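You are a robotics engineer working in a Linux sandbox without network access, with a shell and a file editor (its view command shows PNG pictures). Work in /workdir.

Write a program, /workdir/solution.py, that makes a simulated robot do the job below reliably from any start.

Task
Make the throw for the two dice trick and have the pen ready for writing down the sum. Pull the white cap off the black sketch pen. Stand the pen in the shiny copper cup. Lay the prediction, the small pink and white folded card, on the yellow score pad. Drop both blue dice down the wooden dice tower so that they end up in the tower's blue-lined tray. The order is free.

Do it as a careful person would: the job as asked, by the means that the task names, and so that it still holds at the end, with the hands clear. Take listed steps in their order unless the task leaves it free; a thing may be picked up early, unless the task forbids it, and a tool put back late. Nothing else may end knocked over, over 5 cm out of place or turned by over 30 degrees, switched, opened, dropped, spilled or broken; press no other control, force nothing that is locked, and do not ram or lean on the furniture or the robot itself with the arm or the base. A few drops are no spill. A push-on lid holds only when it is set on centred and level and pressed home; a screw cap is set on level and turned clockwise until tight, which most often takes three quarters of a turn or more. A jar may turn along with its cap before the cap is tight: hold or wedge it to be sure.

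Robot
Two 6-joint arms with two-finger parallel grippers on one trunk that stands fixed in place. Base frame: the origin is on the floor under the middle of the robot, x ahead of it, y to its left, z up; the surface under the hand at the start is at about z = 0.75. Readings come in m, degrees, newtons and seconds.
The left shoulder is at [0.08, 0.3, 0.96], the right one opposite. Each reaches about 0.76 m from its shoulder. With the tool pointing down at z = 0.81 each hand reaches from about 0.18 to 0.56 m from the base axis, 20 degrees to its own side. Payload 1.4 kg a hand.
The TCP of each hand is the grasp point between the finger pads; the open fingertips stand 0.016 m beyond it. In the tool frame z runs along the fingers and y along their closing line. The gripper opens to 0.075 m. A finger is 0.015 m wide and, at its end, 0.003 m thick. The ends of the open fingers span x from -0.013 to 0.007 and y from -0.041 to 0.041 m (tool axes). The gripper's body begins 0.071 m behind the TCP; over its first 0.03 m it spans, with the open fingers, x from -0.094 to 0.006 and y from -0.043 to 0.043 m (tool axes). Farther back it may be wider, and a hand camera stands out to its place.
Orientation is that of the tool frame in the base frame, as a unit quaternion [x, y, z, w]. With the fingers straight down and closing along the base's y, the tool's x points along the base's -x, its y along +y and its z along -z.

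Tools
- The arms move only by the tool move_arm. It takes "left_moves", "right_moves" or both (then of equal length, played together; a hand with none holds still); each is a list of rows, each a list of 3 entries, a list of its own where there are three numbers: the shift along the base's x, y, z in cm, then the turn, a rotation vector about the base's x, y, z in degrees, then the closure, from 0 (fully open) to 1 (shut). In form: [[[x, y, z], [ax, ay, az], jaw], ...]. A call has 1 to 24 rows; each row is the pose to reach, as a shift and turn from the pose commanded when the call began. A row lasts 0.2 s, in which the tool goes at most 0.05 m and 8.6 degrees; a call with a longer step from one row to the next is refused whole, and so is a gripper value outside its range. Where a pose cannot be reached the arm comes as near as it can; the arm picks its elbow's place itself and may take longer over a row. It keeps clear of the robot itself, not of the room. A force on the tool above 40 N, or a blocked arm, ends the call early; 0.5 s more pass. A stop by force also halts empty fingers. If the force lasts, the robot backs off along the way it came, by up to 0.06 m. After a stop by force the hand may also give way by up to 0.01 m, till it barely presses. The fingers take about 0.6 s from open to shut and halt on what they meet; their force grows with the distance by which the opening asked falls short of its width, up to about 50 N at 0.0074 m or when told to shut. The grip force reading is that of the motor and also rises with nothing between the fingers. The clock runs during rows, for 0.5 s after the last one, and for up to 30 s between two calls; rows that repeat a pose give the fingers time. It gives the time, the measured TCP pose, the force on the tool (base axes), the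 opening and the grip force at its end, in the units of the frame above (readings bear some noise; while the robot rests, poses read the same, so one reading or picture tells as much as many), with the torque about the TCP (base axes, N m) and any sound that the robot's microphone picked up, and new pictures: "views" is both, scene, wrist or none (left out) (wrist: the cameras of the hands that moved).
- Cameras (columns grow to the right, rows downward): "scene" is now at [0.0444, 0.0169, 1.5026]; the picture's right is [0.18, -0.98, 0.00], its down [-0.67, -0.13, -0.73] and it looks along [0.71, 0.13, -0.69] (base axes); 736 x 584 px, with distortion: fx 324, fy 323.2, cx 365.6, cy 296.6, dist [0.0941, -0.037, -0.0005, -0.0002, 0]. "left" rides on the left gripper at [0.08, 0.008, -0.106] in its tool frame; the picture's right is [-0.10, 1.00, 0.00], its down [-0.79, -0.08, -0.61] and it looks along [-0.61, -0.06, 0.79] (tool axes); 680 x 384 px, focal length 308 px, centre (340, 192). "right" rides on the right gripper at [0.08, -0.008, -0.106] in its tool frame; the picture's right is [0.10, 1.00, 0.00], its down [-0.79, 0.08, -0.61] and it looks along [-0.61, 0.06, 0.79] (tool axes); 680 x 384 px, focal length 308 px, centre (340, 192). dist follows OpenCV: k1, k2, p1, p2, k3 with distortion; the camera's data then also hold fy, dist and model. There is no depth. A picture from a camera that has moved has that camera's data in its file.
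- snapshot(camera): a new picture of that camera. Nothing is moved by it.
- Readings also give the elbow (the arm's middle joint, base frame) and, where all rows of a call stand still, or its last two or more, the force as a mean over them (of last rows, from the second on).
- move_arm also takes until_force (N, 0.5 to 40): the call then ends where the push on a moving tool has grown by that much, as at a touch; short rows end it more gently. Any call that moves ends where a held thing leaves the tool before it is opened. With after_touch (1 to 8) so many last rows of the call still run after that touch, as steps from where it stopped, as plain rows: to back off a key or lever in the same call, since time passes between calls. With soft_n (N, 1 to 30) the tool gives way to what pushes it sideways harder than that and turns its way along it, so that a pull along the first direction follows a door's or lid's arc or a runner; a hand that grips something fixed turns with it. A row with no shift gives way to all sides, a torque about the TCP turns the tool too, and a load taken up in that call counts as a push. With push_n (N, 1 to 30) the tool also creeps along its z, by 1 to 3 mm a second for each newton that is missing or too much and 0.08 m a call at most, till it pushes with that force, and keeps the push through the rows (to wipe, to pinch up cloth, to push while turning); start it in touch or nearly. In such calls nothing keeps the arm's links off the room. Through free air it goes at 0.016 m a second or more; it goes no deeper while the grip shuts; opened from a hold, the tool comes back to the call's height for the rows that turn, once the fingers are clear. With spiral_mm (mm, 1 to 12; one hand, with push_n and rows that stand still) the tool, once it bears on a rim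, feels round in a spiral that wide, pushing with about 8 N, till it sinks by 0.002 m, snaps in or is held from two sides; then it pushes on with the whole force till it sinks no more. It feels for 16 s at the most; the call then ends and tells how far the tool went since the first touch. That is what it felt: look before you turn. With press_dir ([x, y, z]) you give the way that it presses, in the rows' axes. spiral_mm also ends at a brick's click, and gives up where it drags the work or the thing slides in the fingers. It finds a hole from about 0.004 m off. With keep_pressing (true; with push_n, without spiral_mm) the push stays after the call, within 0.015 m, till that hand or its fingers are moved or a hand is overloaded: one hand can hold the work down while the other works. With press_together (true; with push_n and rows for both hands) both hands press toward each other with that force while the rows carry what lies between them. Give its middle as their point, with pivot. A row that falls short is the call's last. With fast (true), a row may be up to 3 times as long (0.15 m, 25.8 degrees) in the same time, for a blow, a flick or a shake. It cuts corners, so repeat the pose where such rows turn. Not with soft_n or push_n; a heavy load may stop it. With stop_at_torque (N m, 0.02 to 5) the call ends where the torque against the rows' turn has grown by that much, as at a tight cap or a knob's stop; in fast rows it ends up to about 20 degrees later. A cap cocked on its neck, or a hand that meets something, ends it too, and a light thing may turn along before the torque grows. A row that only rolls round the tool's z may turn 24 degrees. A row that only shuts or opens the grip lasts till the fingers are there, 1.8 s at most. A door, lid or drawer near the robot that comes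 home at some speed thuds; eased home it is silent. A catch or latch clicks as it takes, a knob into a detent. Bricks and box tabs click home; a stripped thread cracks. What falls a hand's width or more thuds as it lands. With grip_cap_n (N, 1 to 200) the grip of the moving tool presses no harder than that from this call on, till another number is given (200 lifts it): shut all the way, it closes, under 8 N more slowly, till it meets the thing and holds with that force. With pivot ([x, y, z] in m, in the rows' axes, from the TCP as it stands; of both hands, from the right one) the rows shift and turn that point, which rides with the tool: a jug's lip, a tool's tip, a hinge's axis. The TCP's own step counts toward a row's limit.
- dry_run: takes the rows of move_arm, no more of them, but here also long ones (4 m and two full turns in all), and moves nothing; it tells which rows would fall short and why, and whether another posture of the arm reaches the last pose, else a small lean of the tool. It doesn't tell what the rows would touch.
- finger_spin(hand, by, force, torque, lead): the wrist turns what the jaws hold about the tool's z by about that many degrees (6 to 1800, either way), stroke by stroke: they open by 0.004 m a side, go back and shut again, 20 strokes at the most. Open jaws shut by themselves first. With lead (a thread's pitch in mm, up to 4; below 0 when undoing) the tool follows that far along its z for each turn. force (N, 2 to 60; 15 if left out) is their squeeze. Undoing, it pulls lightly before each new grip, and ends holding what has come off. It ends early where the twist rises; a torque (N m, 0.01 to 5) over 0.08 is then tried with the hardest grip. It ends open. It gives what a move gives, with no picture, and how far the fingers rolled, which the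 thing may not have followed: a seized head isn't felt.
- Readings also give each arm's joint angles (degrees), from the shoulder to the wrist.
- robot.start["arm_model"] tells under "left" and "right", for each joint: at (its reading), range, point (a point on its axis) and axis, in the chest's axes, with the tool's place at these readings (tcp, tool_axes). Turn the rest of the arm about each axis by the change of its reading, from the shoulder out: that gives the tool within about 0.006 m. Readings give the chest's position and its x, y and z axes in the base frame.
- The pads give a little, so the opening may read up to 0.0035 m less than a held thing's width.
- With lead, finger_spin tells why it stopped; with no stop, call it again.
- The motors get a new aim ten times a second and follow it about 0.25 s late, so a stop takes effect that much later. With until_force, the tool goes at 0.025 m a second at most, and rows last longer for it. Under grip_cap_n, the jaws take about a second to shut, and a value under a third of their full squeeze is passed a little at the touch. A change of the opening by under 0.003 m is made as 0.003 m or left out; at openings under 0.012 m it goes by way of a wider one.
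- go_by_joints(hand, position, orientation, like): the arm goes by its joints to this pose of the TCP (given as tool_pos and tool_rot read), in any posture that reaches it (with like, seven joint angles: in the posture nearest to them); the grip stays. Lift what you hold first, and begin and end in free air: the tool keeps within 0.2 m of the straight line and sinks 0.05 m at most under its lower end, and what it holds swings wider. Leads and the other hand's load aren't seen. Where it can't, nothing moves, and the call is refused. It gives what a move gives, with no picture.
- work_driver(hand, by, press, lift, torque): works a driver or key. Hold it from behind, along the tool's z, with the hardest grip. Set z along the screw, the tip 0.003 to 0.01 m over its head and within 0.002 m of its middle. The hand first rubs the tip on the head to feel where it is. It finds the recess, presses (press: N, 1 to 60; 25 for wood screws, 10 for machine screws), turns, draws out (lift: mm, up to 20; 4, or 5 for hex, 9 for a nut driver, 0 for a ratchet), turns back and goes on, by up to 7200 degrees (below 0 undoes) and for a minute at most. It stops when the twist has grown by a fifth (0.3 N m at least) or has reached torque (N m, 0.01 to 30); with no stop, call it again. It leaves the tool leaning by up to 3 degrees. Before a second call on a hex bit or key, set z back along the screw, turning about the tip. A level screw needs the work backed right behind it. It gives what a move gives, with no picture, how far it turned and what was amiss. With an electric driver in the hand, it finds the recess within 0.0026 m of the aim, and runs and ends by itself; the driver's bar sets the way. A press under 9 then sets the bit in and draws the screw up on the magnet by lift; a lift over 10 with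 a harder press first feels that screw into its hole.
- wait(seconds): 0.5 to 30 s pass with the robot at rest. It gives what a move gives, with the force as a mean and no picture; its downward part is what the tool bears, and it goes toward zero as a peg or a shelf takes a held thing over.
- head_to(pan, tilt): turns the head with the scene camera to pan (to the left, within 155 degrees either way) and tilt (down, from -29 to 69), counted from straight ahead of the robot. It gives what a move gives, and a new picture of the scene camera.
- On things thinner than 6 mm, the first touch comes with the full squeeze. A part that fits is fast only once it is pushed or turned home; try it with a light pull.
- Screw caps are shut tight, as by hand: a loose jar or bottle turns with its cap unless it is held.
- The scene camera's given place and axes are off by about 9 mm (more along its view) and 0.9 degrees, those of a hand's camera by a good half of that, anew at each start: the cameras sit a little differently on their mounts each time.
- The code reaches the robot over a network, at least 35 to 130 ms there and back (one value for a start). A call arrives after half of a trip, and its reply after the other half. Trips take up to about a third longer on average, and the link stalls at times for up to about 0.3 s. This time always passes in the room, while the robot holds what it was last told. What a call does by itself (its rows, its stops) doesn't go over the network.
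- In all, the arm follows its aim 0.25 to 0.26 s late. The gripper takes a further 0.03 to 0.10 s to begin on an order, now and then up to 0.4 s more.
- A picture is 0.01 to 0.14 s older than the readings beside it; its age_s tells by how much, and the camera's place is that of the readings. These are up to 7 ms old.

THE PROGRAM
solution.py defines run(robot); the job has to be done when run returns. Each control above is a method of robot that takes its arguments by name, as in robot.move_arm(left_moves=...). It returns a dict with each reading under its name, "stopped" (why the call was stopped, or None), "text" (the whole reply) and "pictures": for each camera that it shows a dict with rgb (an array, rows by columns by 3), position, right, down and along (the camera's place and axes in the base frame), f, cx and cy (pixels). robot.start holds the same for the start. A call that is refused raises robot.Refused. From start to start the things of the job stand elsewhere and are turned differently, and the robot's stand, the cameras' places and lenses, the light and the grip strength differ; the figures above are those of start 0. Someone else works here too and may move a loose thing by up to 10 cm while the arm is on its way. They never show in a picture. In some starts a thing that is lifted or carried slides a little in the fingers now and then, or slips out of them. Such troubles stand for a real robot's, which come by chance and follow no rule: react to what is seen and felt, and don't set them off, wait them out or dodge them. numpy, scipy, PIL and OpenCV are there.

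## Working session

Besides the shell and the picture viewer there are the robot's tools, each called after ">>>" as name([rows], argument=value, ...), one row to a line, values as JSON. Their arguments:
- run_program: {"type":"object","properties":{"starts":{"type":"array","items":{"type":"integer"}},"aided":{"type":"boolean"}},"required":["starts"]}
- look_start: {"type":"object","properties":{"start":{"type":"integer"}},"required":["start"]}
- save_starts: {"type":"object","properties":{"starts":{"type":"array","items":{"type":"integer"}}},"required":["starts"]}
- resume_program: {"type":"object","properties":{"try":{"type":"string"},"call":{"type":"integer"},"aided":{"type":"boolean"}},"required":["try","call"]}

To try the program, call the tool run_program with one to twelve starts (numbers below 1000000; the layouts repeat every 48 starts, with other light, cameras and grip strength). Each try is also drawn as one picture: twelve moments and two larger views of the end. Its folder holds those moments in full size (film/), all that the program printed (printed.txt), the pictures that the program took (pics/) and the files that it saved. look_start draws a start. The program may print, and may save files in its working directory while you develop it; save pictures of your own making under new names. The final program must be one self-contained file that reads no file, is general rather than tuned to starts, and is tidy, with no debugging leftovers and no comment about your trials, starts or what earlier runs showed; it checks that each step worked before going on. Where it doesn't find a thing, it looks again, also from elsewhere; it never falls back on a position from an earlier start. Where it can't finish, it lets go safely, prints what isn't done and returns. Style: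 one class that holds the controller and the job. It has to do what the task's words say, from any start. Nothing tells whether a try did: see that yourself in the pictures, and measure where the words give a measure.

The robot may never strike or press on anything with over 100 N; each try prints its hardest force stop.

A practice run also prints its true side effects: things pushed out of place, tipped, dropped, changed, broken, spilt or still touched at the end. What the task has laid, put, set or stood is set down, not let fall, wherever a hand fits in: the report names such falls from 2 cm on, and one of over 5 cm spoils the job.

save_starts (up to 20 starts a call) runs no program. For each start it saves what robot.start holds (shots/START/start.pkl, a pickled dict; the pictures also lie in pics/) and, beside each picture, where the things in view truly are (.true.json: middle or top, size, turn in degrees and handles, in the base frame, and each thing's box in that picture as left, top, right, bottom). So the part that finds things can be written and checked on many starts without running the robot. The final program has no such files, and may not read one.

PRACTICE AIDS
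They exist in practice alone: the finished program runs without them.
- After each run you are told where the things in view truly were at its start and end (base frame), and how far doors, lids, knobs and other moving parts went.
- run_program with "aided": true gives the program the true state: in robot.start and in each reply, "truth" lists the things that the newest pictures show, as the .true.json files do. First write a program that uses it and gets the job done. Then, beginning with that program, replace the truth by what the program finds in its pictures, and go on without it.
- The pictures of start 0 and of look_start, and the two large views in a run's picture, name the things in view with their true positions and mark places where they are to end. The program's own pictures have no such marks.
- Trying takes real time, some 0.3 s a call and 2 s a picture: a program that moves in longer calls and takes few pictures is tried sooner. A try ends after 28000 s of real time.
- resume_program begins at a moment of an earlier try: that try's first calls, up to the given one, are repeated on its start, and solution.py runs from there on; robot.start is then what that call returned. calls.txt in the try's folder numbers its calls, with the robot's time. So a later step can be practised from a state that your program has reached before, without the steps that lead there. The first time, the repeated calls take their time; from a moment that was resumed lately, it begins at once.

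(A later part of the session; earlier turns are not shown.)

View /workdir/view/a.png

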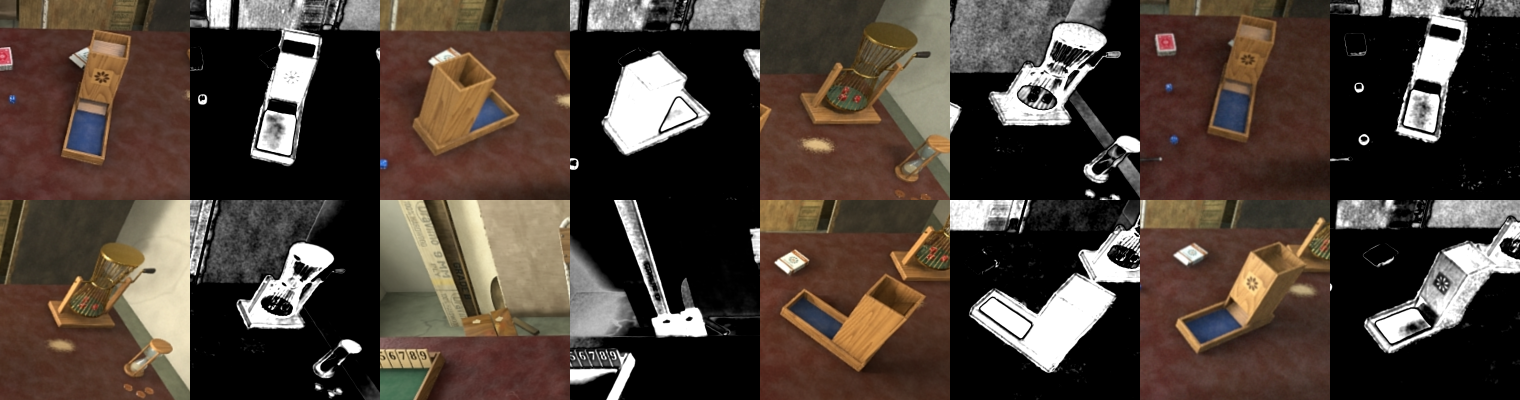

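```bash
cd /workdir; ls; ls dev src; wc -l src/*; cat src/a_head.py; cat src/b_geom.py
```

```text
__pycache__
dev
pics
runs
shots
solution.py
src
start0
view
dev:
__pycache__
build.sh
camerr.py
exp1.py
exp2.py
exp3.py
exp4.py
exp5.py
exp_base.py
featt.py
fing0.py
fit0.py
fit1.py
kin.py
load.py
mk.sh
mont.py
reach.py
rec.py
reg0.py
summ.py
t_find.py
t_fing.py
util.py

src:
a_head.py
b_geom.py
c_vision.py
d_things.py
e_core.py
f_motion.py
   52 src/a_head.py
  167 src/b_geom.py
  171 src/c_vision.py
  147 src/d_things.py
  126 src/e_core.py
  114 src/f_motion.py
  777 total
"""Two dice trick: dice down the tower, card on the pad, pen uncapped and stood in the cup.

The arms and cameras are only roughly calibrated, so every hand picture is matched against the
head camera's picture of the mottled table top. That refines a model of the joint and mount errors,
and all things and poses are then handled in one true frame (metres, degrees).
"""
from itertools import product

import cv2
import numpy as np
from scipy.optimize import least_squares
from scipy.sparse.csgraph import dijkstra
from scipy.spatial.distance import cdist
from scipy.spatial.transform import Rotation

HANDS = ("left", "right")
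SIDE = {"left": 1, "right": -1}
TABLE = 0.75
UP = np.array([0.0, 0.0, 1.0])

# The arm: six joints, from the shoulder to the wrist.
UPPER_ARM, FOREARM, WRIST, ELBOW_BEND = 0.264, 0.2522, 0.074, 13.76
WRIST_TO_TCP = np.array([0.044, 0.0, 0.1663])
JOINT_LOW = np.array([-140.0, -84.0, 31.0, -85.0, 6.0, -114.0])
JOINT_HIGH = np.array([140.0, 114.0, 168.0, 85.0, 174.0, 114.0])
JOINT_FRICTION = np.array([0.15, 0.6, 0.4, 0.25, 0.28, 0.28])
JOINT_PLAY = np.array([0.15, 0.12, 0.15, 0.25, 0.25, 0.3])
JOINT_SWEEP = np.radians([0.55, 0.55, 0.45, 0.25, 0.18, 0.11])
PARKED = np.array([-70.0, 4.0, 104.0, 66.0, 90.0, 0.0])
FULL_OPENING = 0.075
TRUNK = (np.array([0.0, 0.0, 0.8]), 0.0, np.array([0.08, 0.2, 0.8]), 0.02)

# Expected size of the calibration errors. Head: turn and shift of its camera. Each arm: joint
# zeros, sag under torque, play under gravity, turn and shift of its camera.
HEAD_ERROR = [0.6, 0.6, 0.6, 0.005, 0.005, 0.012]
ARM_ERROR = [0.8, 0.8, 0.8, 2.0, 2.0, 3.5, 0.05, 0.08, 0.3, 0.3, 0.15, 0.15,
             0.35, 0.35, 0.35, 0.0035, 0.0035, 0.007]
ERROR_SIZE = np.array(HEAD_ERROR + ARM_ERROR + ARM_ERROR)
ERROR_PART = {"scene": slice(0, 6), "left": slice(6, 24), "right": slice(24, 42)}

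# The map of the table top.
MAP_CORNER, MAP_CELL, MAP_SHAPE = np.array([0.16, -0.72]), 0.002, (420, 720)

# The things. A place is (x, y, height of the underside, heading).
DIE = 0.018
CUP_RIM, CUP_FOOT, CUP_HEIGHT, CUP_FLOOR = 0.039, 0.022, 0.081, 0.004
PAD_HALF, PAD_HEIGHT = (0.0525, 0.065), 0.008
CARD_HALF, LEAF_LENGTH, LEAF_SLOPE = (0.022, 0.0145), 0.029, 60.0
PEN_LENGTH, PEN_RADIUS, BARREL_END = 0.128, 0.004, 0.104
CAP_LENGTH, CAP_RADIUS = 0.034, 0.005
TRAY_HALF, TRAY_HEIGHT, TRAY_FLOOR, TRAY_WALL = (0.056, 0.135), 0.03, 0.008, 0.008
SHAFT_MIDDLE, SHAFT_HALF, SHAFT_HEIGHT = 0.079, 0.048, 0.23


# ---------------------------------------------------------------------------- geometry

def rot_x(degrees):
    c, s = np.cos(np.radians(degrees)), np.sin(np.radians(degrees))
    return np.array([[1, 0, 0], [0, c, -s], [0, s, c]])


def rot_y(degrees):
    c, s = np.cos(np.radians(degrees)), np.sin(np.radians(degrees))
    return np.array([[c, 0, s], [0, 1, 0], [-s, 0, c]])


def rot_z(degrees):
    c, s = np.cos(np.radians(degrees)), np.sin(np.radians(degrees))
    return np.array([[c, -s, 0], [s, c, 0], [0, 0, 1]])


def rot_vector(vector):
    return cv2.Rodrigues(np.radians(vector))[0]


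def turn_between(before, after):
    """Rotation vector, in degrees about the base's axes, from one orientation to another."""
    return Rotation.from_matrix(after @ before.T).as_rotvec(degrees=True)


def wrap(degrees, period=360.0):
    return (degrees + period / 2) % period - period / 2


def heading_of(vector):
    return np.degrees(np.arctan2(vector[1], vector[0]))


def length(vector):
    return float(np.linalg.norm(vector))


def tool_axes(heading, tilt=0.0, roll=0.0):
    """Fingers tilted from straight down toward a heading; unrolled, they close level."""
    return rot_z(heading) @ rot_y(180.0 - tilt) @ rot_z(roll)


def arm_base(hand):
    return np.array([0.06, 0.3 * SIDE[hand], 0.96])


def range_from(hand, point):
    return length((point[:2] - arm_base(hand)[:2]))


def bearing_from(hand, point):
    return heading_of(point[:2] - arm_base(hand)[:2])


def arm_chain(hand, joints):
    """Shoulder, elbow, the two wrist joints, the axis of the second, the TCP and the tool's axes."""
    side = SIDE[hand]
    swing = rot_z(-side * joints[0])
    shoulder = arm_base(hand) + 0.02 * swing[:, 0]
    elbow = shoulder + UPPER_ARM * swing @ rot_y(joints[1])[:, 2]
    pitch_joint = elbow + FOREARM * swing @ rot_y(joints[1] + joints[2] - ELBOW_BEND)[:, 2]
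    pitched = swing @ rot_y(joints[1] + joints[2] + joints[3])
    yaw_joint = pitch_joint + WRIST * pitched[:, 2]
    axes = pitched @ rot_x(-side * (joints[4] - 90.0)) @ rot_z(-side * joints[5])
    return shoulder, elbow, pitch_joint, yaw_joint, -pitched[:, 0], yaw_joint + axes @ WRIST_TO_TCP, axes


def forward(hand, joints):
    return arm_chain(hand, joints)[-2:]


def inverse(hand, position, axes):
    """The joint angles for a pose of the TCP, or None where it is out of reach."""
    side = SIDE[hand]
    wrist = position - axes @ WRIST_TO_TCP - arm_base(hand)
    swing = heading_of(wrist)
    local = rot_z(-swing) @ axes
    pitch = np.degrees(np.arctan2(local[0, 2], local[2, 2])) % 360
    yaw = -np.degrees(np.arcsin(np.clip(local[1, 2], -1, 1)))
    roll = heading_of((rot_y(pitch) @ rot_x(yaw)).T @ local[:, 0])
    out = np.hypot(wrist[0], wrist[1]) - 0.02 - WRIST * np.sin(np.radians(pitch))
    up = wrist[2] - WRIST * np.cos(np.radians(pitch))
    cosine = (out ** 2 + up ** 2 - UPPER_ARM ** 2 - FOREARM ** 2) / (2 * UPPER_ARM * FOREARM)
    if abs(cosine) > 1:
        return None
    bend = np.arccos(cosine)
    lift = np.degrees(np.arctan2(out, up) - np.arctan2(FOREARM * np.sin(bend), UPPER_ARM + FOREARM * cosine))
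    elbow = np.degrees(bend) + ELBOW_BEND
    return np.array([-side * swing, lift, elbow, pitch - lift - elbow, 90.0 - side * yaw, -side * roll])


def solve(hand, position, axes):
    """The joint angles for a pose of the TCP, or None where they would leave their ranges."""
    joints = inverse(hand, position, axes)
    return joints if joints is not None and (JOINT_LOW < joints).all() and (joints < JOINT_HIGH).all() else None


def gravity_torques(hand, joints):
    """Rough torque of the arm's weight on the shoulder, the elbow and the first two wrist joints."""
    shoulder, elbow, pitch_joint, yaw_joint, yaw_axis, _, axes = arm_chain(hand, joints)
    centres = np.array([(shoulder + elbow) / 2, (elbow + pitch_joint) / 2, (pitch_joint + yaw_joint) / 2,
                        yaw_joint, yaw_joint + 0.06 * axes[:, 2]])
    weights = np.array([14.0, 10.0, 4.5, 4.0, 6.0])
    pitch_axis = rot_z(-SIDE[hand] * joints[0])[:, 1]
    hinges = ((shoulder, pitch_axis, 0), (elbow, pitch_axis, 1), (pitch_joint, pitch_axis, 2),
              (yaw_joint, SIDE[hand] * yaw_axis, 4))
    levers = [(weights[first:] @ (centres[first:] - point), axis) for point, axis, first in hinges]
    return np.array([lever[0] * axis[1] - lever[1] * axis[0] for lever, axis in levers])


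def joint_errors(errors, torques):
    """How far the joints truly stand from their readings."""
    offsets = errors[:6].copy()
    offsets[1:5] += (errors[6:10] + [0.04, 0.06, 0.15, 0.15]) * torques
    offsets[3:5] += (errors[10:12] + 0.1) * np.tanh(torques[2:] / 0.05)
    return offsets


def box(low, high):
    return np.array(list(product(*zip(low, high))), float)


def ring(radius, height, count=20):
    angles = np.linspace(0, 2 * np.pi, count, endpoint=False)
    return np.stack([radius * np.cos(angles), radius * np.sin(angles), np.full(count, height)], axis=1)


def finger_solids(opening):
    """Convex pieces of the fingers and the gripper's body, in the tool frame."""
    tip = [(6, 0, 15.5), (6, 3, 15.5), (-4, 0, 15), (-4, 3, 15)]
    waist = [(6, 0, -10), (6, 7.3, -10), (-29.5, 0, -10)]
    root = [(6, 23.5, -50), (6, 25, -70), (6, 0, -70), (-70, 0, -50), (-94, 0, -60), (-94, 25, -60)]
    solids = [(np.array(piece) / 1000 + [0, opening / 2, 0]) * [1, side, 1]
              for side in (1, -1) for piece in (tip + waist, waist + root)]
    return solids + [box((-0.094, -0.05, -0.09), (0.006, 0.05, -0.064))]


def hand_spheres(opening, mount):
    """Spheres (x, y, z, radius) that cover the hand and its camera, in the tool frame."""
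    finger = np.array([(5, 1.5, 14, 2), (-7, 1.5, 13, 3), (2, 3, 0, 4), (0, 5, -15, 6), (-2, 9, -32, 9),
                       (-5, 13, -55, 12), (-17, 3, 0, 4), (-28, 4, -15, 6), (-42, 7, -34, 9),
                       (-62, 10, -52, 11), (-84, 13, -65, 12), (-35, 13, -58, 13)]) / 1000
    finger = finger + [0, opening / 2, 0, 0]
    rail = [(x, y, -0.078, 0.016) for x in (-0.008, -0.044, -0.08) for y in (-0.03, 0.0, 0.03)]
    motors = [(-0.044, 0, -0.11, 0.032), (-0.044, 0, -0.165, 0.034), (-0.08, 0, -0.10, 0.018)]
    stalk = [(x, 0, -0.116, 0.008) for x in (0.0, 0.025, 0.05, 0.07)]
    camera = mount[0] + box((-0.011, -0.011, -0.023), (0.011, 0.011, -0.001)) @ mount[1]
    return np.vstack([finger, finger * [1, -1, 1, 1], rail, motors, stalk, np.c_[camera, np.full(8, 0.002)]])


def arm_spheres(hand, joints, on_hand):
    """Spheres that cover the arm from the elbow on, in the base frame; those on the hand come first."""
    _, elbow, pitch_joint, yaw_joint, yaw_axis, position, axes = arm_chain(hand, joints)
    links = [(*(yaw_joint + 0.055 * yaw_axis), 0.04), (*pitch_joint, 0.045), (*elbow, 0.055)]
    links += [(*(elbow + share * (pitch_joint - elbow)), 0.042) for share in (0.25, 0.5, 0.75)]
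    return np.vstack([np.c_[on_hand[:, :3] @ axes.T + position, on_hand[:, 3]], links])


def solid_distance(solid, points):
    """Distance of points from an upright solid: centre, heading, half sizes and corner radius."""
    centre, heading, half, radius = solid
    beyond = np.abs((points - centre) @ rot_z(heading)) - half
    flat = np.linalg.norm(np.maximum(beyond[:, :2], 0), axis=1) + np.minimum(beyond[:, :2].max(axis=1), 0) - radius
    return np.hypot(np.maximum(flat, 0), np.maximum(beyond[:, 2], 0)) + np.minimum(np.maximum(flat, beyond[:, 2]), 0)
```

```bash
cd /workdir; cat src/c_vision.py; cat src/d_things.py
```

```text
# ---------------------------------------------------------------------------- pictures

def ramp(values, low, high):
    return np.clip((values - low) / (high - low), 0, 1)


def make_view(picture, zoom=1.0):
    """A picture without lens distortion, split into log colour ratios and brightness."""
    lens = np.array([[picture["f"], 0, picture["cx"]], [0, picture.get("fy", picture["f"]), picture["cy"]], [0, 0, 1]])
    rgb = np.asarray(picture["rgb"], np.float32)
    zoomed = np.diag([zoom, zoom, 1.0]) @ lens
    if zoom != 1.0 or "dist" in picture:
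        size = (int(rgb.shape[1] * zoom), int(rgb.shape[0] * zoom))
        maps = cv2.initUndistortRectifyMap(lens, np.array(picture.get("dist", [0.0] * 5), float), None, zoomed,
                                           size, cv2.CV_32FC1)
        rgb = cv2.remap(rgb, *maps, cv2.INTER_LINEAR)
    smooth = cv2.GaussianBlur(rgb, (0, 0), 0.9) + 4
    return {"lens": zoomed, "red": np.log(smooth[..., 0] / smooth[..., 1]),
            "warm": np.log(smooth[..., 1] / smooth[..., 2]), "light": smooth[..., 1], "colours": {},
            "valid": np.ones(rgb.shape[:2], np.float32), "at": np.array(picture["position"], float),
            "axes": np.array([picture["right"], picture["down"], picture["along"]], float)}


def project(view, points):
    seen = (points - view["at"]) @ view["axes"].T @ view["lens"].T
    return seen[..., :2] / np.maximum(seen[..., 2:], 0.005)


def sight_lines(view, pixels):
    """Directions, in the camera's own axes, through pixels."""
    return np.c_[pixels, np.ones(len(pixels))] @ np.linalg.inv(view["lens"]).T


def onto_level(at, directions, height):
    return at + directions * (height - at[2]) / np.minimum(directions[:, 2:], -1e-3)


def pixel_on_level(view, pixel, height):
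    return onto_level(view["at"], sight_lines(view, np.array([pixel], float)) @ view["axes"], height)[0]


def map_points(cells, height=TABLE):
    return np.c_[MAP_CORNER + MAP_CELL * np.asarray(cells, float), np.full(len(cells), height)]


def map_cells(points):
    cells = np.rint((np.atleast_2d(points)[:, :2] - MAP_CORNER) / MAP_CELL).astype(int)
    return tuple(np.clip(cells, 0, np.array(MAP_SHAPE) - 1).T)


def to_map(view, image, height=TABLE):
    """An image laid flat on a level plane: rows run along x, columns along y."""
    plane = np.array([[0, MAP_CELL, MAP_CORNER[0]], [MAP_CELL, 0, MAP_CORNER[1]], [0, 0, height]])
    plane[:, 2] -= view["at"]
    warp = view["lens"] @ view["axes"] @ plane
    flat = cv2.warpPerspective(image, warp, MAP_SHAPE[::-1], flags=cv2.INTER_LINEAR | cv2.WARP_INVERSE_MAP)
    rows, columns = np.ogrid[:MAP_SHAPE[0], :MAP_SHAPE[1]]
    return flat * (warp[2, 0] * columns + warp[2, 1] * rows + warp[2, 2] > 0.02)


def paint(image, view, solids, value, margin=0):
    """Draws the outlines of convex solids, filled, into an image."""
    for solid in solids:
        hull = cv2.convexHull(np.clip(project(view, solid), -4000, 4000).astype(np.int32))
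        cv2.fillConvexPoly(image, hull, value)
        if margin:
            cv2.polylines(image, [hull], True, value, 2 * margin)
    return image


def bare_table(view):
    red, warm = view["red"], view["warm"]
    bare = (red > 0.24) & (red + warm < 1.3) & (warm > -0.3) & (warm < 0.05 + 0.45 * red)
    return bare.astype(np.float32) * view["valid"]


def table_pattern(view, farthest=2.0):
    """The table top's mottling on the map, with even contrast, and where it is known."""
    known = to_map(view, cv2.erode(bare_table(view), np.ones((9, 9)))) > 0.99
    rows, columns = np.ogrid[:MAP_SHAPE[0], :MAP_SHAPE[1]]
    below = (view["at"][:2] - MAP_CORNER) / MAP_CELL
    known = (known & (np.hypot(rows - below[0], columns - below[1]) * MAP_CELL < farthest)).astype(np.float32)
    red = to_map(view, view["red"]).astype(np.float32)

    def local_mean(image, size):
        return cv2.GaussianBlur(image * known, (0, 0), size) / (cv2.GaussianBlur(known, (0, 0), size) + 1e-3)

    detail = local_mean(red, 1.2) - local_mean(red, 4.5)
    return np.clip(detail / (local_mean(np.abs(detail), 8) + 0.003), -2.5, 2.5) * known, known


def match_patches(seen, reference, reach, most=70, half=14):
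    """Map cells of patches of one table pattern, and where they lie in another."""
    (pattern, known), (target, target_known) = seen, reference
    size, border = 2 * half + 1, half + reach
    usable = (cv2.blur(known, (size, size)) > 0.7) & (cv2.blur(target_known, (size, size)) > 0.5)
    target = np.pad(target, border)
    cells = np.argwhere(usable[half:-half:6, half:-half:6]) * 6 + half
    sources, found = [], []
    for row, column in cells[np.random.default_rng(0).permutation(len(cells))[:most]]:
        fit = cv2.matchTemplate(target[row:row + 2 * border + 1, column:column + 2 * border + 1],
                                pattern[row - half:row + half + 1, column - half:column + half + 1],
                                cv2.TM_CCOEFF_NORMED)
        i, j = np.unravel_index(fit.argmax(), fit.shape)
        if fit[i, j] > 0.4 and 0 < min(i, j) and max(i, j) < 2 * reach:
            peak = [(a - c) / (2 * min(a - 2 * b + c, -1e-6)) for a, b, c in (fit[i - 1:i + 2, j], fit[i, j - 1:j + 2])]
            sources.append((row, column))
            found.append((row + i - reach + peak[0], column + j - reach + peak[1]))
    return np.array(sources, float), np.array(found, float)


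def agreeing_matches(sources, found, tolerance):
    """Only the matches that one view of a plane explains."""
    if len(sources) < 10:
        return [], []
    _, agree = cv2.findHomography(sources, found, cv2.RANSAC, tolerance)
    agree = np.zeros(len(sources), bool) if agree is None else agree.ravel() > 0
    if agree.sum() < max(10, 0.3 * len(sources)):
        return [], []
    return map_points(sources[agree]), map_points(found[agree])


def climb(score, start, steps, rounds=4):
    """Pattern search for a high score; returns the score and its place."""
    best, steps = np.array(start, float), np.array(steps, float)
    top = score(best)
    moves = np.vstack([np.eye(len(best)), -np.eye(len(best))])
    for _ in range(rounds):
        for _ in range(12):
            before = top
            for move in moves:
                trial = best + move * steps
                value = score(trial)
                if value > top:
                    top, best = value, trial
            if top == before:
                break
        steps = steps / 2
    return top, best


def sample(image, pixels):
    pixels = np.asarray(pixels, np.float32).reshape(-1, 1, 2)
    return cv2.remap(image, pixels, None, cv2.INTER_LINEAR, borderMode=cv2.BORDER_REPLICATE).ravel()


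def camera_shift(red, lens, mount):
    """How far a hand's camera sits from its given place, from the outline of the open fingers."""
    corners = np.array([(6, 21.3, -45), (6, 7.3, -10), (6, 5.4, 0), (6, 3.4, 12), (6, 1.5, 15.5), (2, 0, 15.3),
                        (-4, 0, 14), (-15, 0, 4), (-29, 0, -9.5)]) / 1000 + [0, FULL_OPENING / 2, 0]
    stations = np.linspace(0, len(corners) - 1, 57)
    outline = np.stack([np.interp(stations, np.arange(len(corners)), corners[:, k]) for k in range(3)], axis=1)

    def contrast(shift, gap):
        total = 0.0
        for side in (1, -1):
            edge = project({"at": mount[0] + shift, "axes": mount[1], "lens": lens}, outline * [1, side, 1])
            along = np.gradient(edge, axis=0)
            outward = side * gap * along[:, ::-1] * [-1, 1] / np.linalg.norm(along, axis=1, keepdims=True)
            total += np.clip(sample(red, edge + outward) - sample(red, edge - outward), -0.1, 0.35).mean()
        return total / 2

    grid = np.array(list(product(range(-4, 5), range(-4, 5), range(-3, 4)))) * [0.0025, 0.0025, 0.006] @ mount[1]
    shift = max(grid, key=lambda s: contrast(s, 5.0))
    axes = mount[1] * [[1], [1], [3]]
    for gap, step in ((4.0, 0.001), (1.8, 0.0005)):
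        quality, more = climb(lambda s: contrast(shift + s @ axes, gap), np.zeros(3), [step] * 3)
        shift = shift + more @ axes
    return shift, quality


# ---------------------------------------------------------------------------- things

def block(half, low, high, middle=(0.0, 0.0)):
    return box((-half[0], -half[1], low), (half[0], half[1], high)) + [*middle, 0.0]


def rod(start, end, radius):
    """A round rod that lies along x."""
    return np.vstack([ring(radius, x, 8)[:, ::-1] for x in (start, end)]) + CAP_RADIUS * UP


def placed(place, points):
    return points @ rot_z(place[3]).T + place[:3]


LEAF_RISE = rot_x(LEAF_SLOPE)[:, 1]
HINGE = np.array([(-CARD_HALF[0], -CARD_HALF[1], 0.001), (CARD_HALF[0], -CARD_HALF[1], 0.001)])
CARD = [block(CARD_HALF, 0, 0.001), np.vstack([HINGE, HINGE + LEAF_LENGTH * LEAF_RISE, HINGE + 0.026 * rot_x(45)[:, 1]])]
SHAFT = block((SHAFT_HALF, SHAFT_HALF), 0, SHAFT_HEIGHT, (0, SHAFT_MIDDLE))
LINING = block((TRAY_HALF[0] - TRAY_WALL, 0.07), 0.018, 0.018, (0, -0.055))
CUP = np.vstack([ring(CUP_FOOT, 0), ring(CUP_RIM, CUP_HEIGHT)])
BARREL = rod(0.005, BARREL_END, PEN_RADIUS)
CAP = rod(-CAP_LENGTH / 2, CAP_LENGTH / 2, CAP_RADIUS)

# For each kind of thing: its parts (convex solids, colour, weight), the angle after which it looks the
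# same, and the convex solid that stands out best, for finding places worth a closer fit.
LOOKS = {
    "die": ([([block((DIE / 2, DIE / 2), 0, DIE)], "blue", 1)], 90, block((DIE / 2, DIE / 2), DIE / 2, DIE / 2)),
    "cup": ([([ring(CUP_RIM, CUP_HEIGHT)], "copper", 1)], 0, block((0.03, 0.03), CUP_HEIGHT, CUP_HEIGHT)),
    "pad": ([([block(PAD_HALF, 0, PAD_HEIGHT)], "white", 1)], 180, block((0.06, 0.06), PAD_HEIGHT, PAD_HEIGHT)),
    "card": ([(CARD, "pale", 1)], 360, block((0.017, 0.017), 0.01, 0.01)),
    "pen": ([([BARREL], "black", 0.65), ([rod(BARREL_END, PEN_LENGTH, PEN_RADIUS)], "white", 0.35)], 360, BARREL),
    "cap": ([([CAP], "white", 1)], 180, CAP),
    "tower": ([([SHAFT, block(TRAY_HALF, 0, TRAY_HEIGHT)], "tower", 0.8), ([LINING], "lining", 0.2)], 360,
              block((SHAFT_HALF, SHAFT_HALF), 0.14, 0.14, (0, SHAFT_MIDDLE))),
}


def bounds(kind, place):
    """Upright solids that cover a thing."""
    if kind == "cup":
        return [(place[:3] + CUP_HEIGHT / 2 * UP, 0.0, CUP_HEIGHT / 2 * UP, CUP_RIM)]
    solids = [solid for part in LOOKS[kind][0] for solid in part[0]]
    return [(placed(place, (solid.min(axis=0) + solid.max(axis=0)) / 2), place[3], np.ptp(solid, axis=0) / 2, 0.0)
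            for solid in solids]


def ground(view, name):
    """A channel of a view as it would be with nothing on the table."""
    small = [cv2.resize(image, None, fx=0.125, fy=0.125, interpolation=cv2.INTER_AREA)
             for image in (view[name] * bare_table(view), bare_table(view))]
    total, weight = (cv2.GaussianBlur(image, (0, 0), 3) + 0.02 * cv2.GaussianBlur(image, (0, 0), 12) +
                     1e-4 * (image.mean() + 1e-3) for image in small)
    return cv2.resize(total / weight, view[name].shape[::-1])


def colour(view, name):
    """How well each pixel has a named colour, from 0 to 1."""
    red, warm, light = view["red"], view["warm"], view["light"]
    recipes = {
        "grey": lambda: ramp(red / ground(view, "red"), 0.8, 0.45) * ramp(red + warm, -0.6, -0.3),
        "gain": lambda: light / ground(view, "light"),
        "pale": lambda: colour(view, "grey") * ramp(colour(view, "gain"), 0.9, 1.3),
        "white": lambda: colour(view, "grey") * ramp(colour(view, "gain"), 1.3, 1.9),
        "black": lambda: colour(view, "grey") - colour(view, "white"),
        "lining": lambda: ramp(red + warm, 0.0, -0.4),
        "blue": lambda: cv2.morphologyEx(colour(view, "lining"), cv2.MORPH_CLOSE, np.ones((5, 5))),
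        "copper": lambda: ramp(red + warm - ground(view, "red") - ground(view, "warm"), 0.2, 0.55) * ramp(red, 0.4, 0.6),
        "wood": lambda: ramp(warm - ground(view, "warm"), 0.12, 0.3) * ramp(red, 0.1, 0.2) * ramp(red, 0.8, 0.65),
        "tower": lambda: np.maximum(colour(view, "wood"), ramp(red + warm, 0.4, 0.1) * ramp(colour(view, "gain"), 2, 1.5)),
    }
    if name not in view["colours"]:
        view["colours"][name] = recipes[name]().astype(np.float32)
    return view["colours"][name]


def contrast(view, solids, image, unsure=()):
    """From 0 to 1: how well a colour fills the outlines of convex solids, and ends at them."""
    outlines = [project(view, solid) for solid in solids]
    corners = np.vstack(outlines)
    band = int(np.clip(0.12 * np.sqrt(cv2.contourArea(cv2.convexHull(corners.astype(np.float32)))), 3, 12))
    low, high = corners.min(axis=0).astype(int) - band - 1, corners.max(axis=0).astype(int) + band + 2
    start, end = np.maximum(low, 0), np.minimum(high, image.shape[::-1])
    if (end <= start).any() or (high - low).max() > 1500:
        return 0.0
    inside = np.zeros((high - low)[::-1], np.uint8)
    for outline in outlines:
        cv2.fillConvexPoly(inside, cv2.convexHull(np.rint((outline - low) * 16).astype(np.int32)), 255, cv2.LINE_AA, 4)
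    around = cv2.dilate(inside, cv2.getStructuringElement(cv2.MORPH_ELLIPSE, (2 * band + 1,) * 2)) - inside
    for solid in unsure:
        cv2.fillConvexPoly(around, cv2.convexHull(np.rint(project(view, solid) - low).astype(np.int32)), 0)
    window = np.s_[start[1]:end[1], start[0]:end[0]]
    crop = np.s_[start[1] - low[1]:end[1] - low[1], start[0] - low[0]:end[0] - low[0]]
    vote = (image[window] - 0.5) * view["valid"][window]
    fill, spill = ((vote * mask[crop]).sum() / (mask.sum() + 1) for mask in (inside, around))
    return float((0.5 + fill) * (0.5 - spill))


def likeness(kind, place, views):
    unsure = [placed(place, CUP)] if kind == "cup" else []
    return np.mean([sum(weight * contrast(view, [placed(place, solid) for solid in solids], colour(view, name), unsure)
                        for solids, name, weight in LOOKS[kind][0]) for view in views])


def fit_place(kind, views, middle, headings=None, level=TABLE):
    """The best likeness and place of a thing whose most telling part lies near a point."""
    _, period, mark = LOOKS[kind]
    size = np.ptp(mark, axis=0)[:2]

    def place_of(values):
        return np.r_[values[:2] - (rot_z(values[2]) @ mark.mean(axis=0))[:2], level, values[2]]

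    def score(values):
        return likeness(kind, place_of(values), views)

    steps = np.array([size.min() / 4, size.min() / 4, np.clip(12 * size.min() / size.max(), 2, 12) * (period > 0)])
    headings = np.arange(0, max(period, 1), 30) if headings is None else headings
    rough = sorted((climb(score, [*middle[:2], heading], steps * [1, 1, 0], 1) for heading in headings), key=lambda fit: -fit[0])
    quality, values = max((climb(score, start, steps, 4) for _, start in rough[:4]), key=lambda fit: fit[0])
    return quality, place_of(values)


def find(kind, view, region, count=4):
    """Likenesses and places of what looks like a thing in a region of the map, the best first."""
    parts, period, mark = LOOKS[kind]
    half = np.ptp(mark, axis=0)[:2] / 2 / MAP_CELL
    flat = to_map(view, colour(view, parts[0][1]) * view["valid"], TABLE + mark[:, 2].mean())
    reach = int(1.8 * half.max()) + 4
    grid = np.stack(np.mgrid[-reach:reach + 1, -reach:reach + 1], axis=-1)
    turns = [0] if half[0] == half[1] else np.arange(0, 180, 25 * half[1] / half[0] + 4)
    answers = []
    for turn in turns:
        beyond = (np.abs(grid @ rot_z(turn)[:2, :2]) - half).max(axis=-1)
        inside, around = beyond < 0, (beyond > 1) & (beyond < 3 + 0.6 * half.min())
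        answers.append(cv2.filter2D(flat, -1, (inside / inside.sum() - around / around.sum()).astype(np.float32)))
    best, found = np.max(answers, axis=0) * region, []
    while len(found) < count and best.max() > 0.2:
        cell = np.unravel_index(best.argmax(), best.shape)
        cv2.circle(best, (int(cell[1]), int(cell[0])), int(1.3 * half.max()), 0, -1)
        turn = turns[np.argmax([answer[cell] for answer in answers])]
        headings = np.arange(turn, turn + period, 180) if len(turns) > 1 else None
        found.append(fit_place(kind, [view], map_points([cell])[0], headings))
        row, column = map_cells(placed(found[-1][1], mark.mean(axis=0)))
        cv2.circle(best, (int(column[0]), int(row[0])), int(0.012 / MAP_CELL + 1.5 * half.max()), 0, -1)
    return sorted(found, key=lambda fit: -fit[0])
```

```bash
cd /workdir; cat src/e_core.py; cat src/f_motion.py
```

```text
class DiceTrick:
    """Controls the robot and does the job."""

    def __init__(self, robot):
        self.robot = robot
        self.reading = robot.start
        self.random = np.random.default_rng(0)
        self.errors = np.zeros(len(ERROR_SIZE))
        self.certainty = np.diag(1 / ERROR_SIZE)
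        self.play = {hand: np.zeros(6) for hand in HANDS}
        self.aim = {hand: self.read_joints(hand) for hand in HANDS}
        self.friction = {hand: JOINT_FRICTION.copy() for hand in HANDS}
        self.closure = {hand: 0.0 for hand in HANDS}
        self.load = {hand: np.zeros((0, 4)) for hand in HANDS}
        self.given_mount = {hand: self.read_mount(hand) for hand in HANDS}
        self.given_head = None
        self.backdrop = None
        self.places = {}

    # ------------------------------------------------------------------------ calibration

    def read_joints(self, hand):
        return np.delete(np.array(self.reading[hand + "_joint angles"], float), 2)

    def read_mount(self, hand):
        picture = self.reading["pictures"][hand]
        axes = Rotation.from_quat(self.reading[hand + "_tool_rot"]).as_matrix()
        return ((np.array(picture["position"]) - self.reading[hand + "_tool_pos"]) @ axes,
                np.array([picture["right"], picture["down"], picture["along"]]) @ axes)

    def opening(self, hand):
        return self.reading[hand + "_width"]

    def offsets(self, hand, joints):
        return joint_errors(self.errors[ERROR_PART[hand]], gravity_torques(hand, joints)) + self.play[hand]

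    def joints(self, hand):
        read = self.read_joints(hand)
        return read + self.offsets(hand, read)

    def pose(self, hand):
        return forward(hand, self.joints(hand))

    def mount(self, hand):
        """Place and axes of a hand's camera in the tool frame."""
        errors, (at, axes) = self.errors[ERROR_PART[hand]], self.given_mount[hand]
        return at + errors[15:] @ axes, axes @ rot_vector(errors[12:15]).T

    def camera(self, name):
        """Place and axes of a camera in the base frame."""
        if name == "scene":
            errors, (at, axes) = self.errors[ERROR_PART[name]], self.given_head
            return {"at": at + errors[3:] @ axes, "axes": axes @ rot_vector(errors[:3]).T}
        (position, tool), (at, axes) = self.pose(name), self.mount(name)
        return {"at": position + tool @ at, "axes": axes @ tool.T}

    def refine(self, hand, misfit):
        """Fits the errors, and the present play of one arm, to a measurement and to all earlier ones.

        Returns the square root of the errors' information matrix with the measurement in it.
        """
        before, sizes = self.errors.copy(), np.r_[JOINT_PLAY, ERROR_SIZE]

        def residuals(values):
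            self.play[hand], self.errors = np.split(values * sizes, [6])
            play = np.sign(values[:6]) * np.sqrt(4 * np.log1p(values[:6] ** 2 / 4))
            return np.r_[play, self.certainty @ (self.errors - before), misfit()]

        fit = least_squares(residuals, np.r_[np.zeros(6), before] / sizes, method="lm", xtol=1e-4, ftol=1e-4)
        residuals(fit.x)
        return np.linalg.qr(fit.jac / sizes, mode="r")[6:, 6:]

    def calibrate_mount(self, hand, views):
        """Measures the camera's place on the hand from pictures of the open fingers."""
        shift, quality = camera_shift(np.mean([view["red"] for view in views], axis=0), views[0]["lens"],
                                      (self.given_mount[hand][0], self.mount(hand)[1]))
        seen = self.fingertips_seen(self.given_mount[hand][0] + shift, self.mount(hand)[1])
        if quality > 0.1:
            self.certainty = self.refine(
                hand, lambda: ((self.fingertips_seen(*self.mount(hand)) - seen) / [0.0004, 0.0004, 0.0015]).ravel())
        return quality > 0.1

    @staticmethod
    def fingertips_seen(at, axes):
        return (-at) @ axes.T

    def register(self, hand, view):
        """Refines the calibration by laying a hand's picture of the table over the head's."""
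        before = self.errors.copy()
        for reach, tolerance in ((32, 4.0), (6, 1.2)):
            view.update(self.camera(hand))
            self.backdrop.update(self.camera("scene"))
            seen, known = agreeing_matches(*match_patches(table_pattern(view, 0.42), table_pattern(self.backdrop), reach),
                                           tolerance)
            self.errors = before
            if not len(seen):
                self.play[hand] = np.zeros(6)
                certainty = self.certainty
                continue
            lines = {hand: (seen - view["at"]) @ view["axes"].T,
                     "scene": (known - self.backdrop["at"]) @ self.backdrop["axes"].T}
            noise = np.sqrt(len(seen) / 10) * (0.0007 + 0.004 * np.linalg.norm(seen - view["at"], axis=1))[:, None]

            def misfit():
                ends = [onto_level(camera["at"], lines[name] @ camera["axes"], TABLE)
                        for name in lines for camera in [self.camera(name)]]
                return ((ends[0] - ends[1])[:, :2] / noise).ravel()

            certainty = self.refine(hand, misfit)
        self.certainty = certainty
        view.update(self.camera(hand))
        return len(seen)

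    def look(self, hand):
        """A picture from a hand at rest, with its true camera pose; the fingers in it are marked as not valid."""
        for _ in range(3):
            self.send(hand, [self.aim[hand]] * 2, views="wrist")
            view = make_view(self.reading["pictures"][hand])
            at, axes = self.mount(hand)
            paint(view["valid"], {**view, "at": at, "axes": axes}, finger_solids(self.opening(hand)), 0, 4)
            view["matches"] = self.register(hand, view)
            if np.abs(self.play[hand] / JOINT_PLAY).max() < 5:
                break
        return view

    # ------------------------------------------------------------------------ motion

    def obstacles(self, without=()):
        return [solid for name, place in self.places.items() if name not in without for solid in bounds(name, place)]

    def clearance_test(self, hand, opening=None, without=(), load=None, table=True):
        """A function of the joint angles that tells how far the arm and its load are from everything else."""
        other = HANDS[hand == "left"]
        opening = self.opening(hand) if opening is None else opening
        on_hand = np.vstack([hand_spheres(opening, self.mount(hand)), self.load[hand] if load is None else load])
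        partner = arm_spheres(other, self.joints(other), hand_spheres(self.opening(other), self.mount(other)))
        solids = self.obstacles(without) + [TRUNK]

        def clearance(joints):
            spheres = arm_spheres(hand, joints, on_hand)
            centres, radii = spheres[:, :3], spheres[:, 3]
            gaps = [(cdist(centres, partner[:, :3]) - partner[:, 3]).min(axis=1)]
            gaps += [solid_distance(solid, centres) for solid in solids] + [centres[:, 2] - TABLE] * table
            return float((np.min(gaps, axis=0) - radii).min())

        return clearance

    def route(self, hand, goal):
        """Joint waypoints from here to a goal that keep clear of everything, or None."""
        start, clearance = self.joints(hand), self.clearance_test(hand)
        ends = [(forward(hand, joints), clearance(joints)) for joints in (start, goal)]

        def is_free(joints):
            position = forward(hand, joints)[0]
            need = min(gap - 0.003 + 0.25 * length(position - pose[0]) for pose, gap in ends)
            return clearance(joints) > min(need, 0.03)

        nodes = [start, goal]
        for ((position, axes), _), rise, back in product(ends, (0.04, 0.1), (0.0, 0.05, 0.12)):
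            nodes.append(solve(hand, position + rise * UP - back * axes[:, 2], axes))
        for extra in (0, 40, 150):
            for _ in range(extra):
                bearing, out, height, tilt, roll = self.random.uniform([-80, 0.2, 0.9, 0, -90], [50, 0.55, 1.15, 80, 90])
                bearing *= -SIDE[hand]
                position = np.r_[(arm_base(hand) + out * rot_z(bearing)[:, 0])[:2], height]
                nodes.append(solve(hand, position, tool_axes(bearing, tilt, roll * (1 - tilt / 90))))
            nodes = nodes[:2] + [joints for joints in nodes[2:] if joints is not None and is_free(joints)]
            costs, checked = cdist(nodes * JOINT_SWEEP, nodes * JOINT_SWEEP) + 0.02, set()
            while np.isfinite((search := dijkstra(costs, indices=1, return_predecessors=True))[0][0]):
                order = [0]
                while order[-1] != 1:
                    order.append(search[1][order[-1]])
                for i, j in zip(order, order[1:]):
                    if (i, j) not in checked:
                        steps = np.linspace(nodes[i], nodes[j], int(costs[i, j] / 0.012) + 2)[1:-1]
                        if not all(map(is_free, self.random.permutation(steps))):
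                            costs[i, j] = costs[j, i] = 0
                            break
                        checked.add((i, j))
                else:
                    return [nodes[i] for i in order[1:]]
        return None

    def send(self, hand, aims, **options):
        """One call of the robot, with a row for each set of joint aims."""
        position, axes = forward(hand, self.aim[hand])
        rows = [[(100 * (to - position)).tolist(), turn_between(axes, turned).tolist(), self.closure[hand]]
                for to, turned in (forward(hand, aim) for aim in aims)]
        self.reading = self.robot.move_arm(**{hand + "_moves": rows}, **options)
        self.aim[hand] = self.read_joints(hand) if self.reading["stopped"] else aims[-1]
        return self.reading["stopped"]

    def drive(self, hand, waypoints, pace=1.0, **options):
        """Follows true joint waypoints, with a lead against friction; returns why it was stopped, if it was."""
        first = self.read_joints(hand)
        path, aims, way = [first], [self.aim[hand]], np.zeros(6)
        for joints in waypoints:
            joints = joints - self.offsets(hand, joints)
            count = int(np.abs(joints - path[-1]).max() / 1.5) + 1
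            moving = np.abs(joints - path[-1]) > 0.04
            way = np.where(moving, np.sign(joints - path[-1]), way)
            lead = np.where(moving, way * self.friction[hand], aims[-1] - path[-1])
            path += list(np.linspace(path[-1], joints, count + 1)[1:])
            aims += [joints + lead for joints in path[-count:]]
        poses = [forward(hand, aim) for aim in aims]
        efforts = np.cumsum([0] + [max(length(b[0] - a[0]) / 0.04, length(turn_between(a[1], b[1])) / 7.5,
                                       np.abs(step).max() / 7.0, 1e-6) / pace
                                   for a, b, step in zip(poses, poses[1:], np.diff(aims, axis=0))])
        left = np.r_[0, 0.02, 0.1, 0.35, np.arange(0.9, efforts[-1])]
        stations = efforts[-1] - left[left < efforts[-1]][::-1]
        rows = np.stack([np.interp(stations, efforts, column) for column in np.transpose(aims)], axis=1)
        for part in np.array_split(rows, (len(rows) + 23) // 24):
            if stopped := self.send(hand, part, **options):
                return stopped
        self.last_way = way
        return None

    def settle(self, hand, joints, tolerance=0.0015):
        """Corrects what friction has left of a move."""
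        for _ in range(3):
            if length(self.pose(hand)[0] - forward(hand, joints)[0]) < tolerance:
                break
            self.drive(hand, [joints])

    def travel(self, hand, goal):
        """Goes to joint angles by a free route."""
        waypoints = self.route(hand, goal)
        if waypoints is None:
            raise RuntimeError(f"the {hand} arm finds no free way")
        self.play[hand] = np.zeros(6)
        if self.drive(hand, waypoints):
            raise RuntimeError(f"the {hand} arm was stopped on its way")

    def grip(self, hand, opening, force=None):
        """Opens or shuts the fingers and returns the opening that they reach."""
        self.closure[hand] = float(np.clip(1 - opening / FULL_OPENING, 0, 1))
        self.send(hand, [self.aim[hand]] * 2, **({} if force is None else {"grip_cap_n": force}))
        return self.opening(hand)
```

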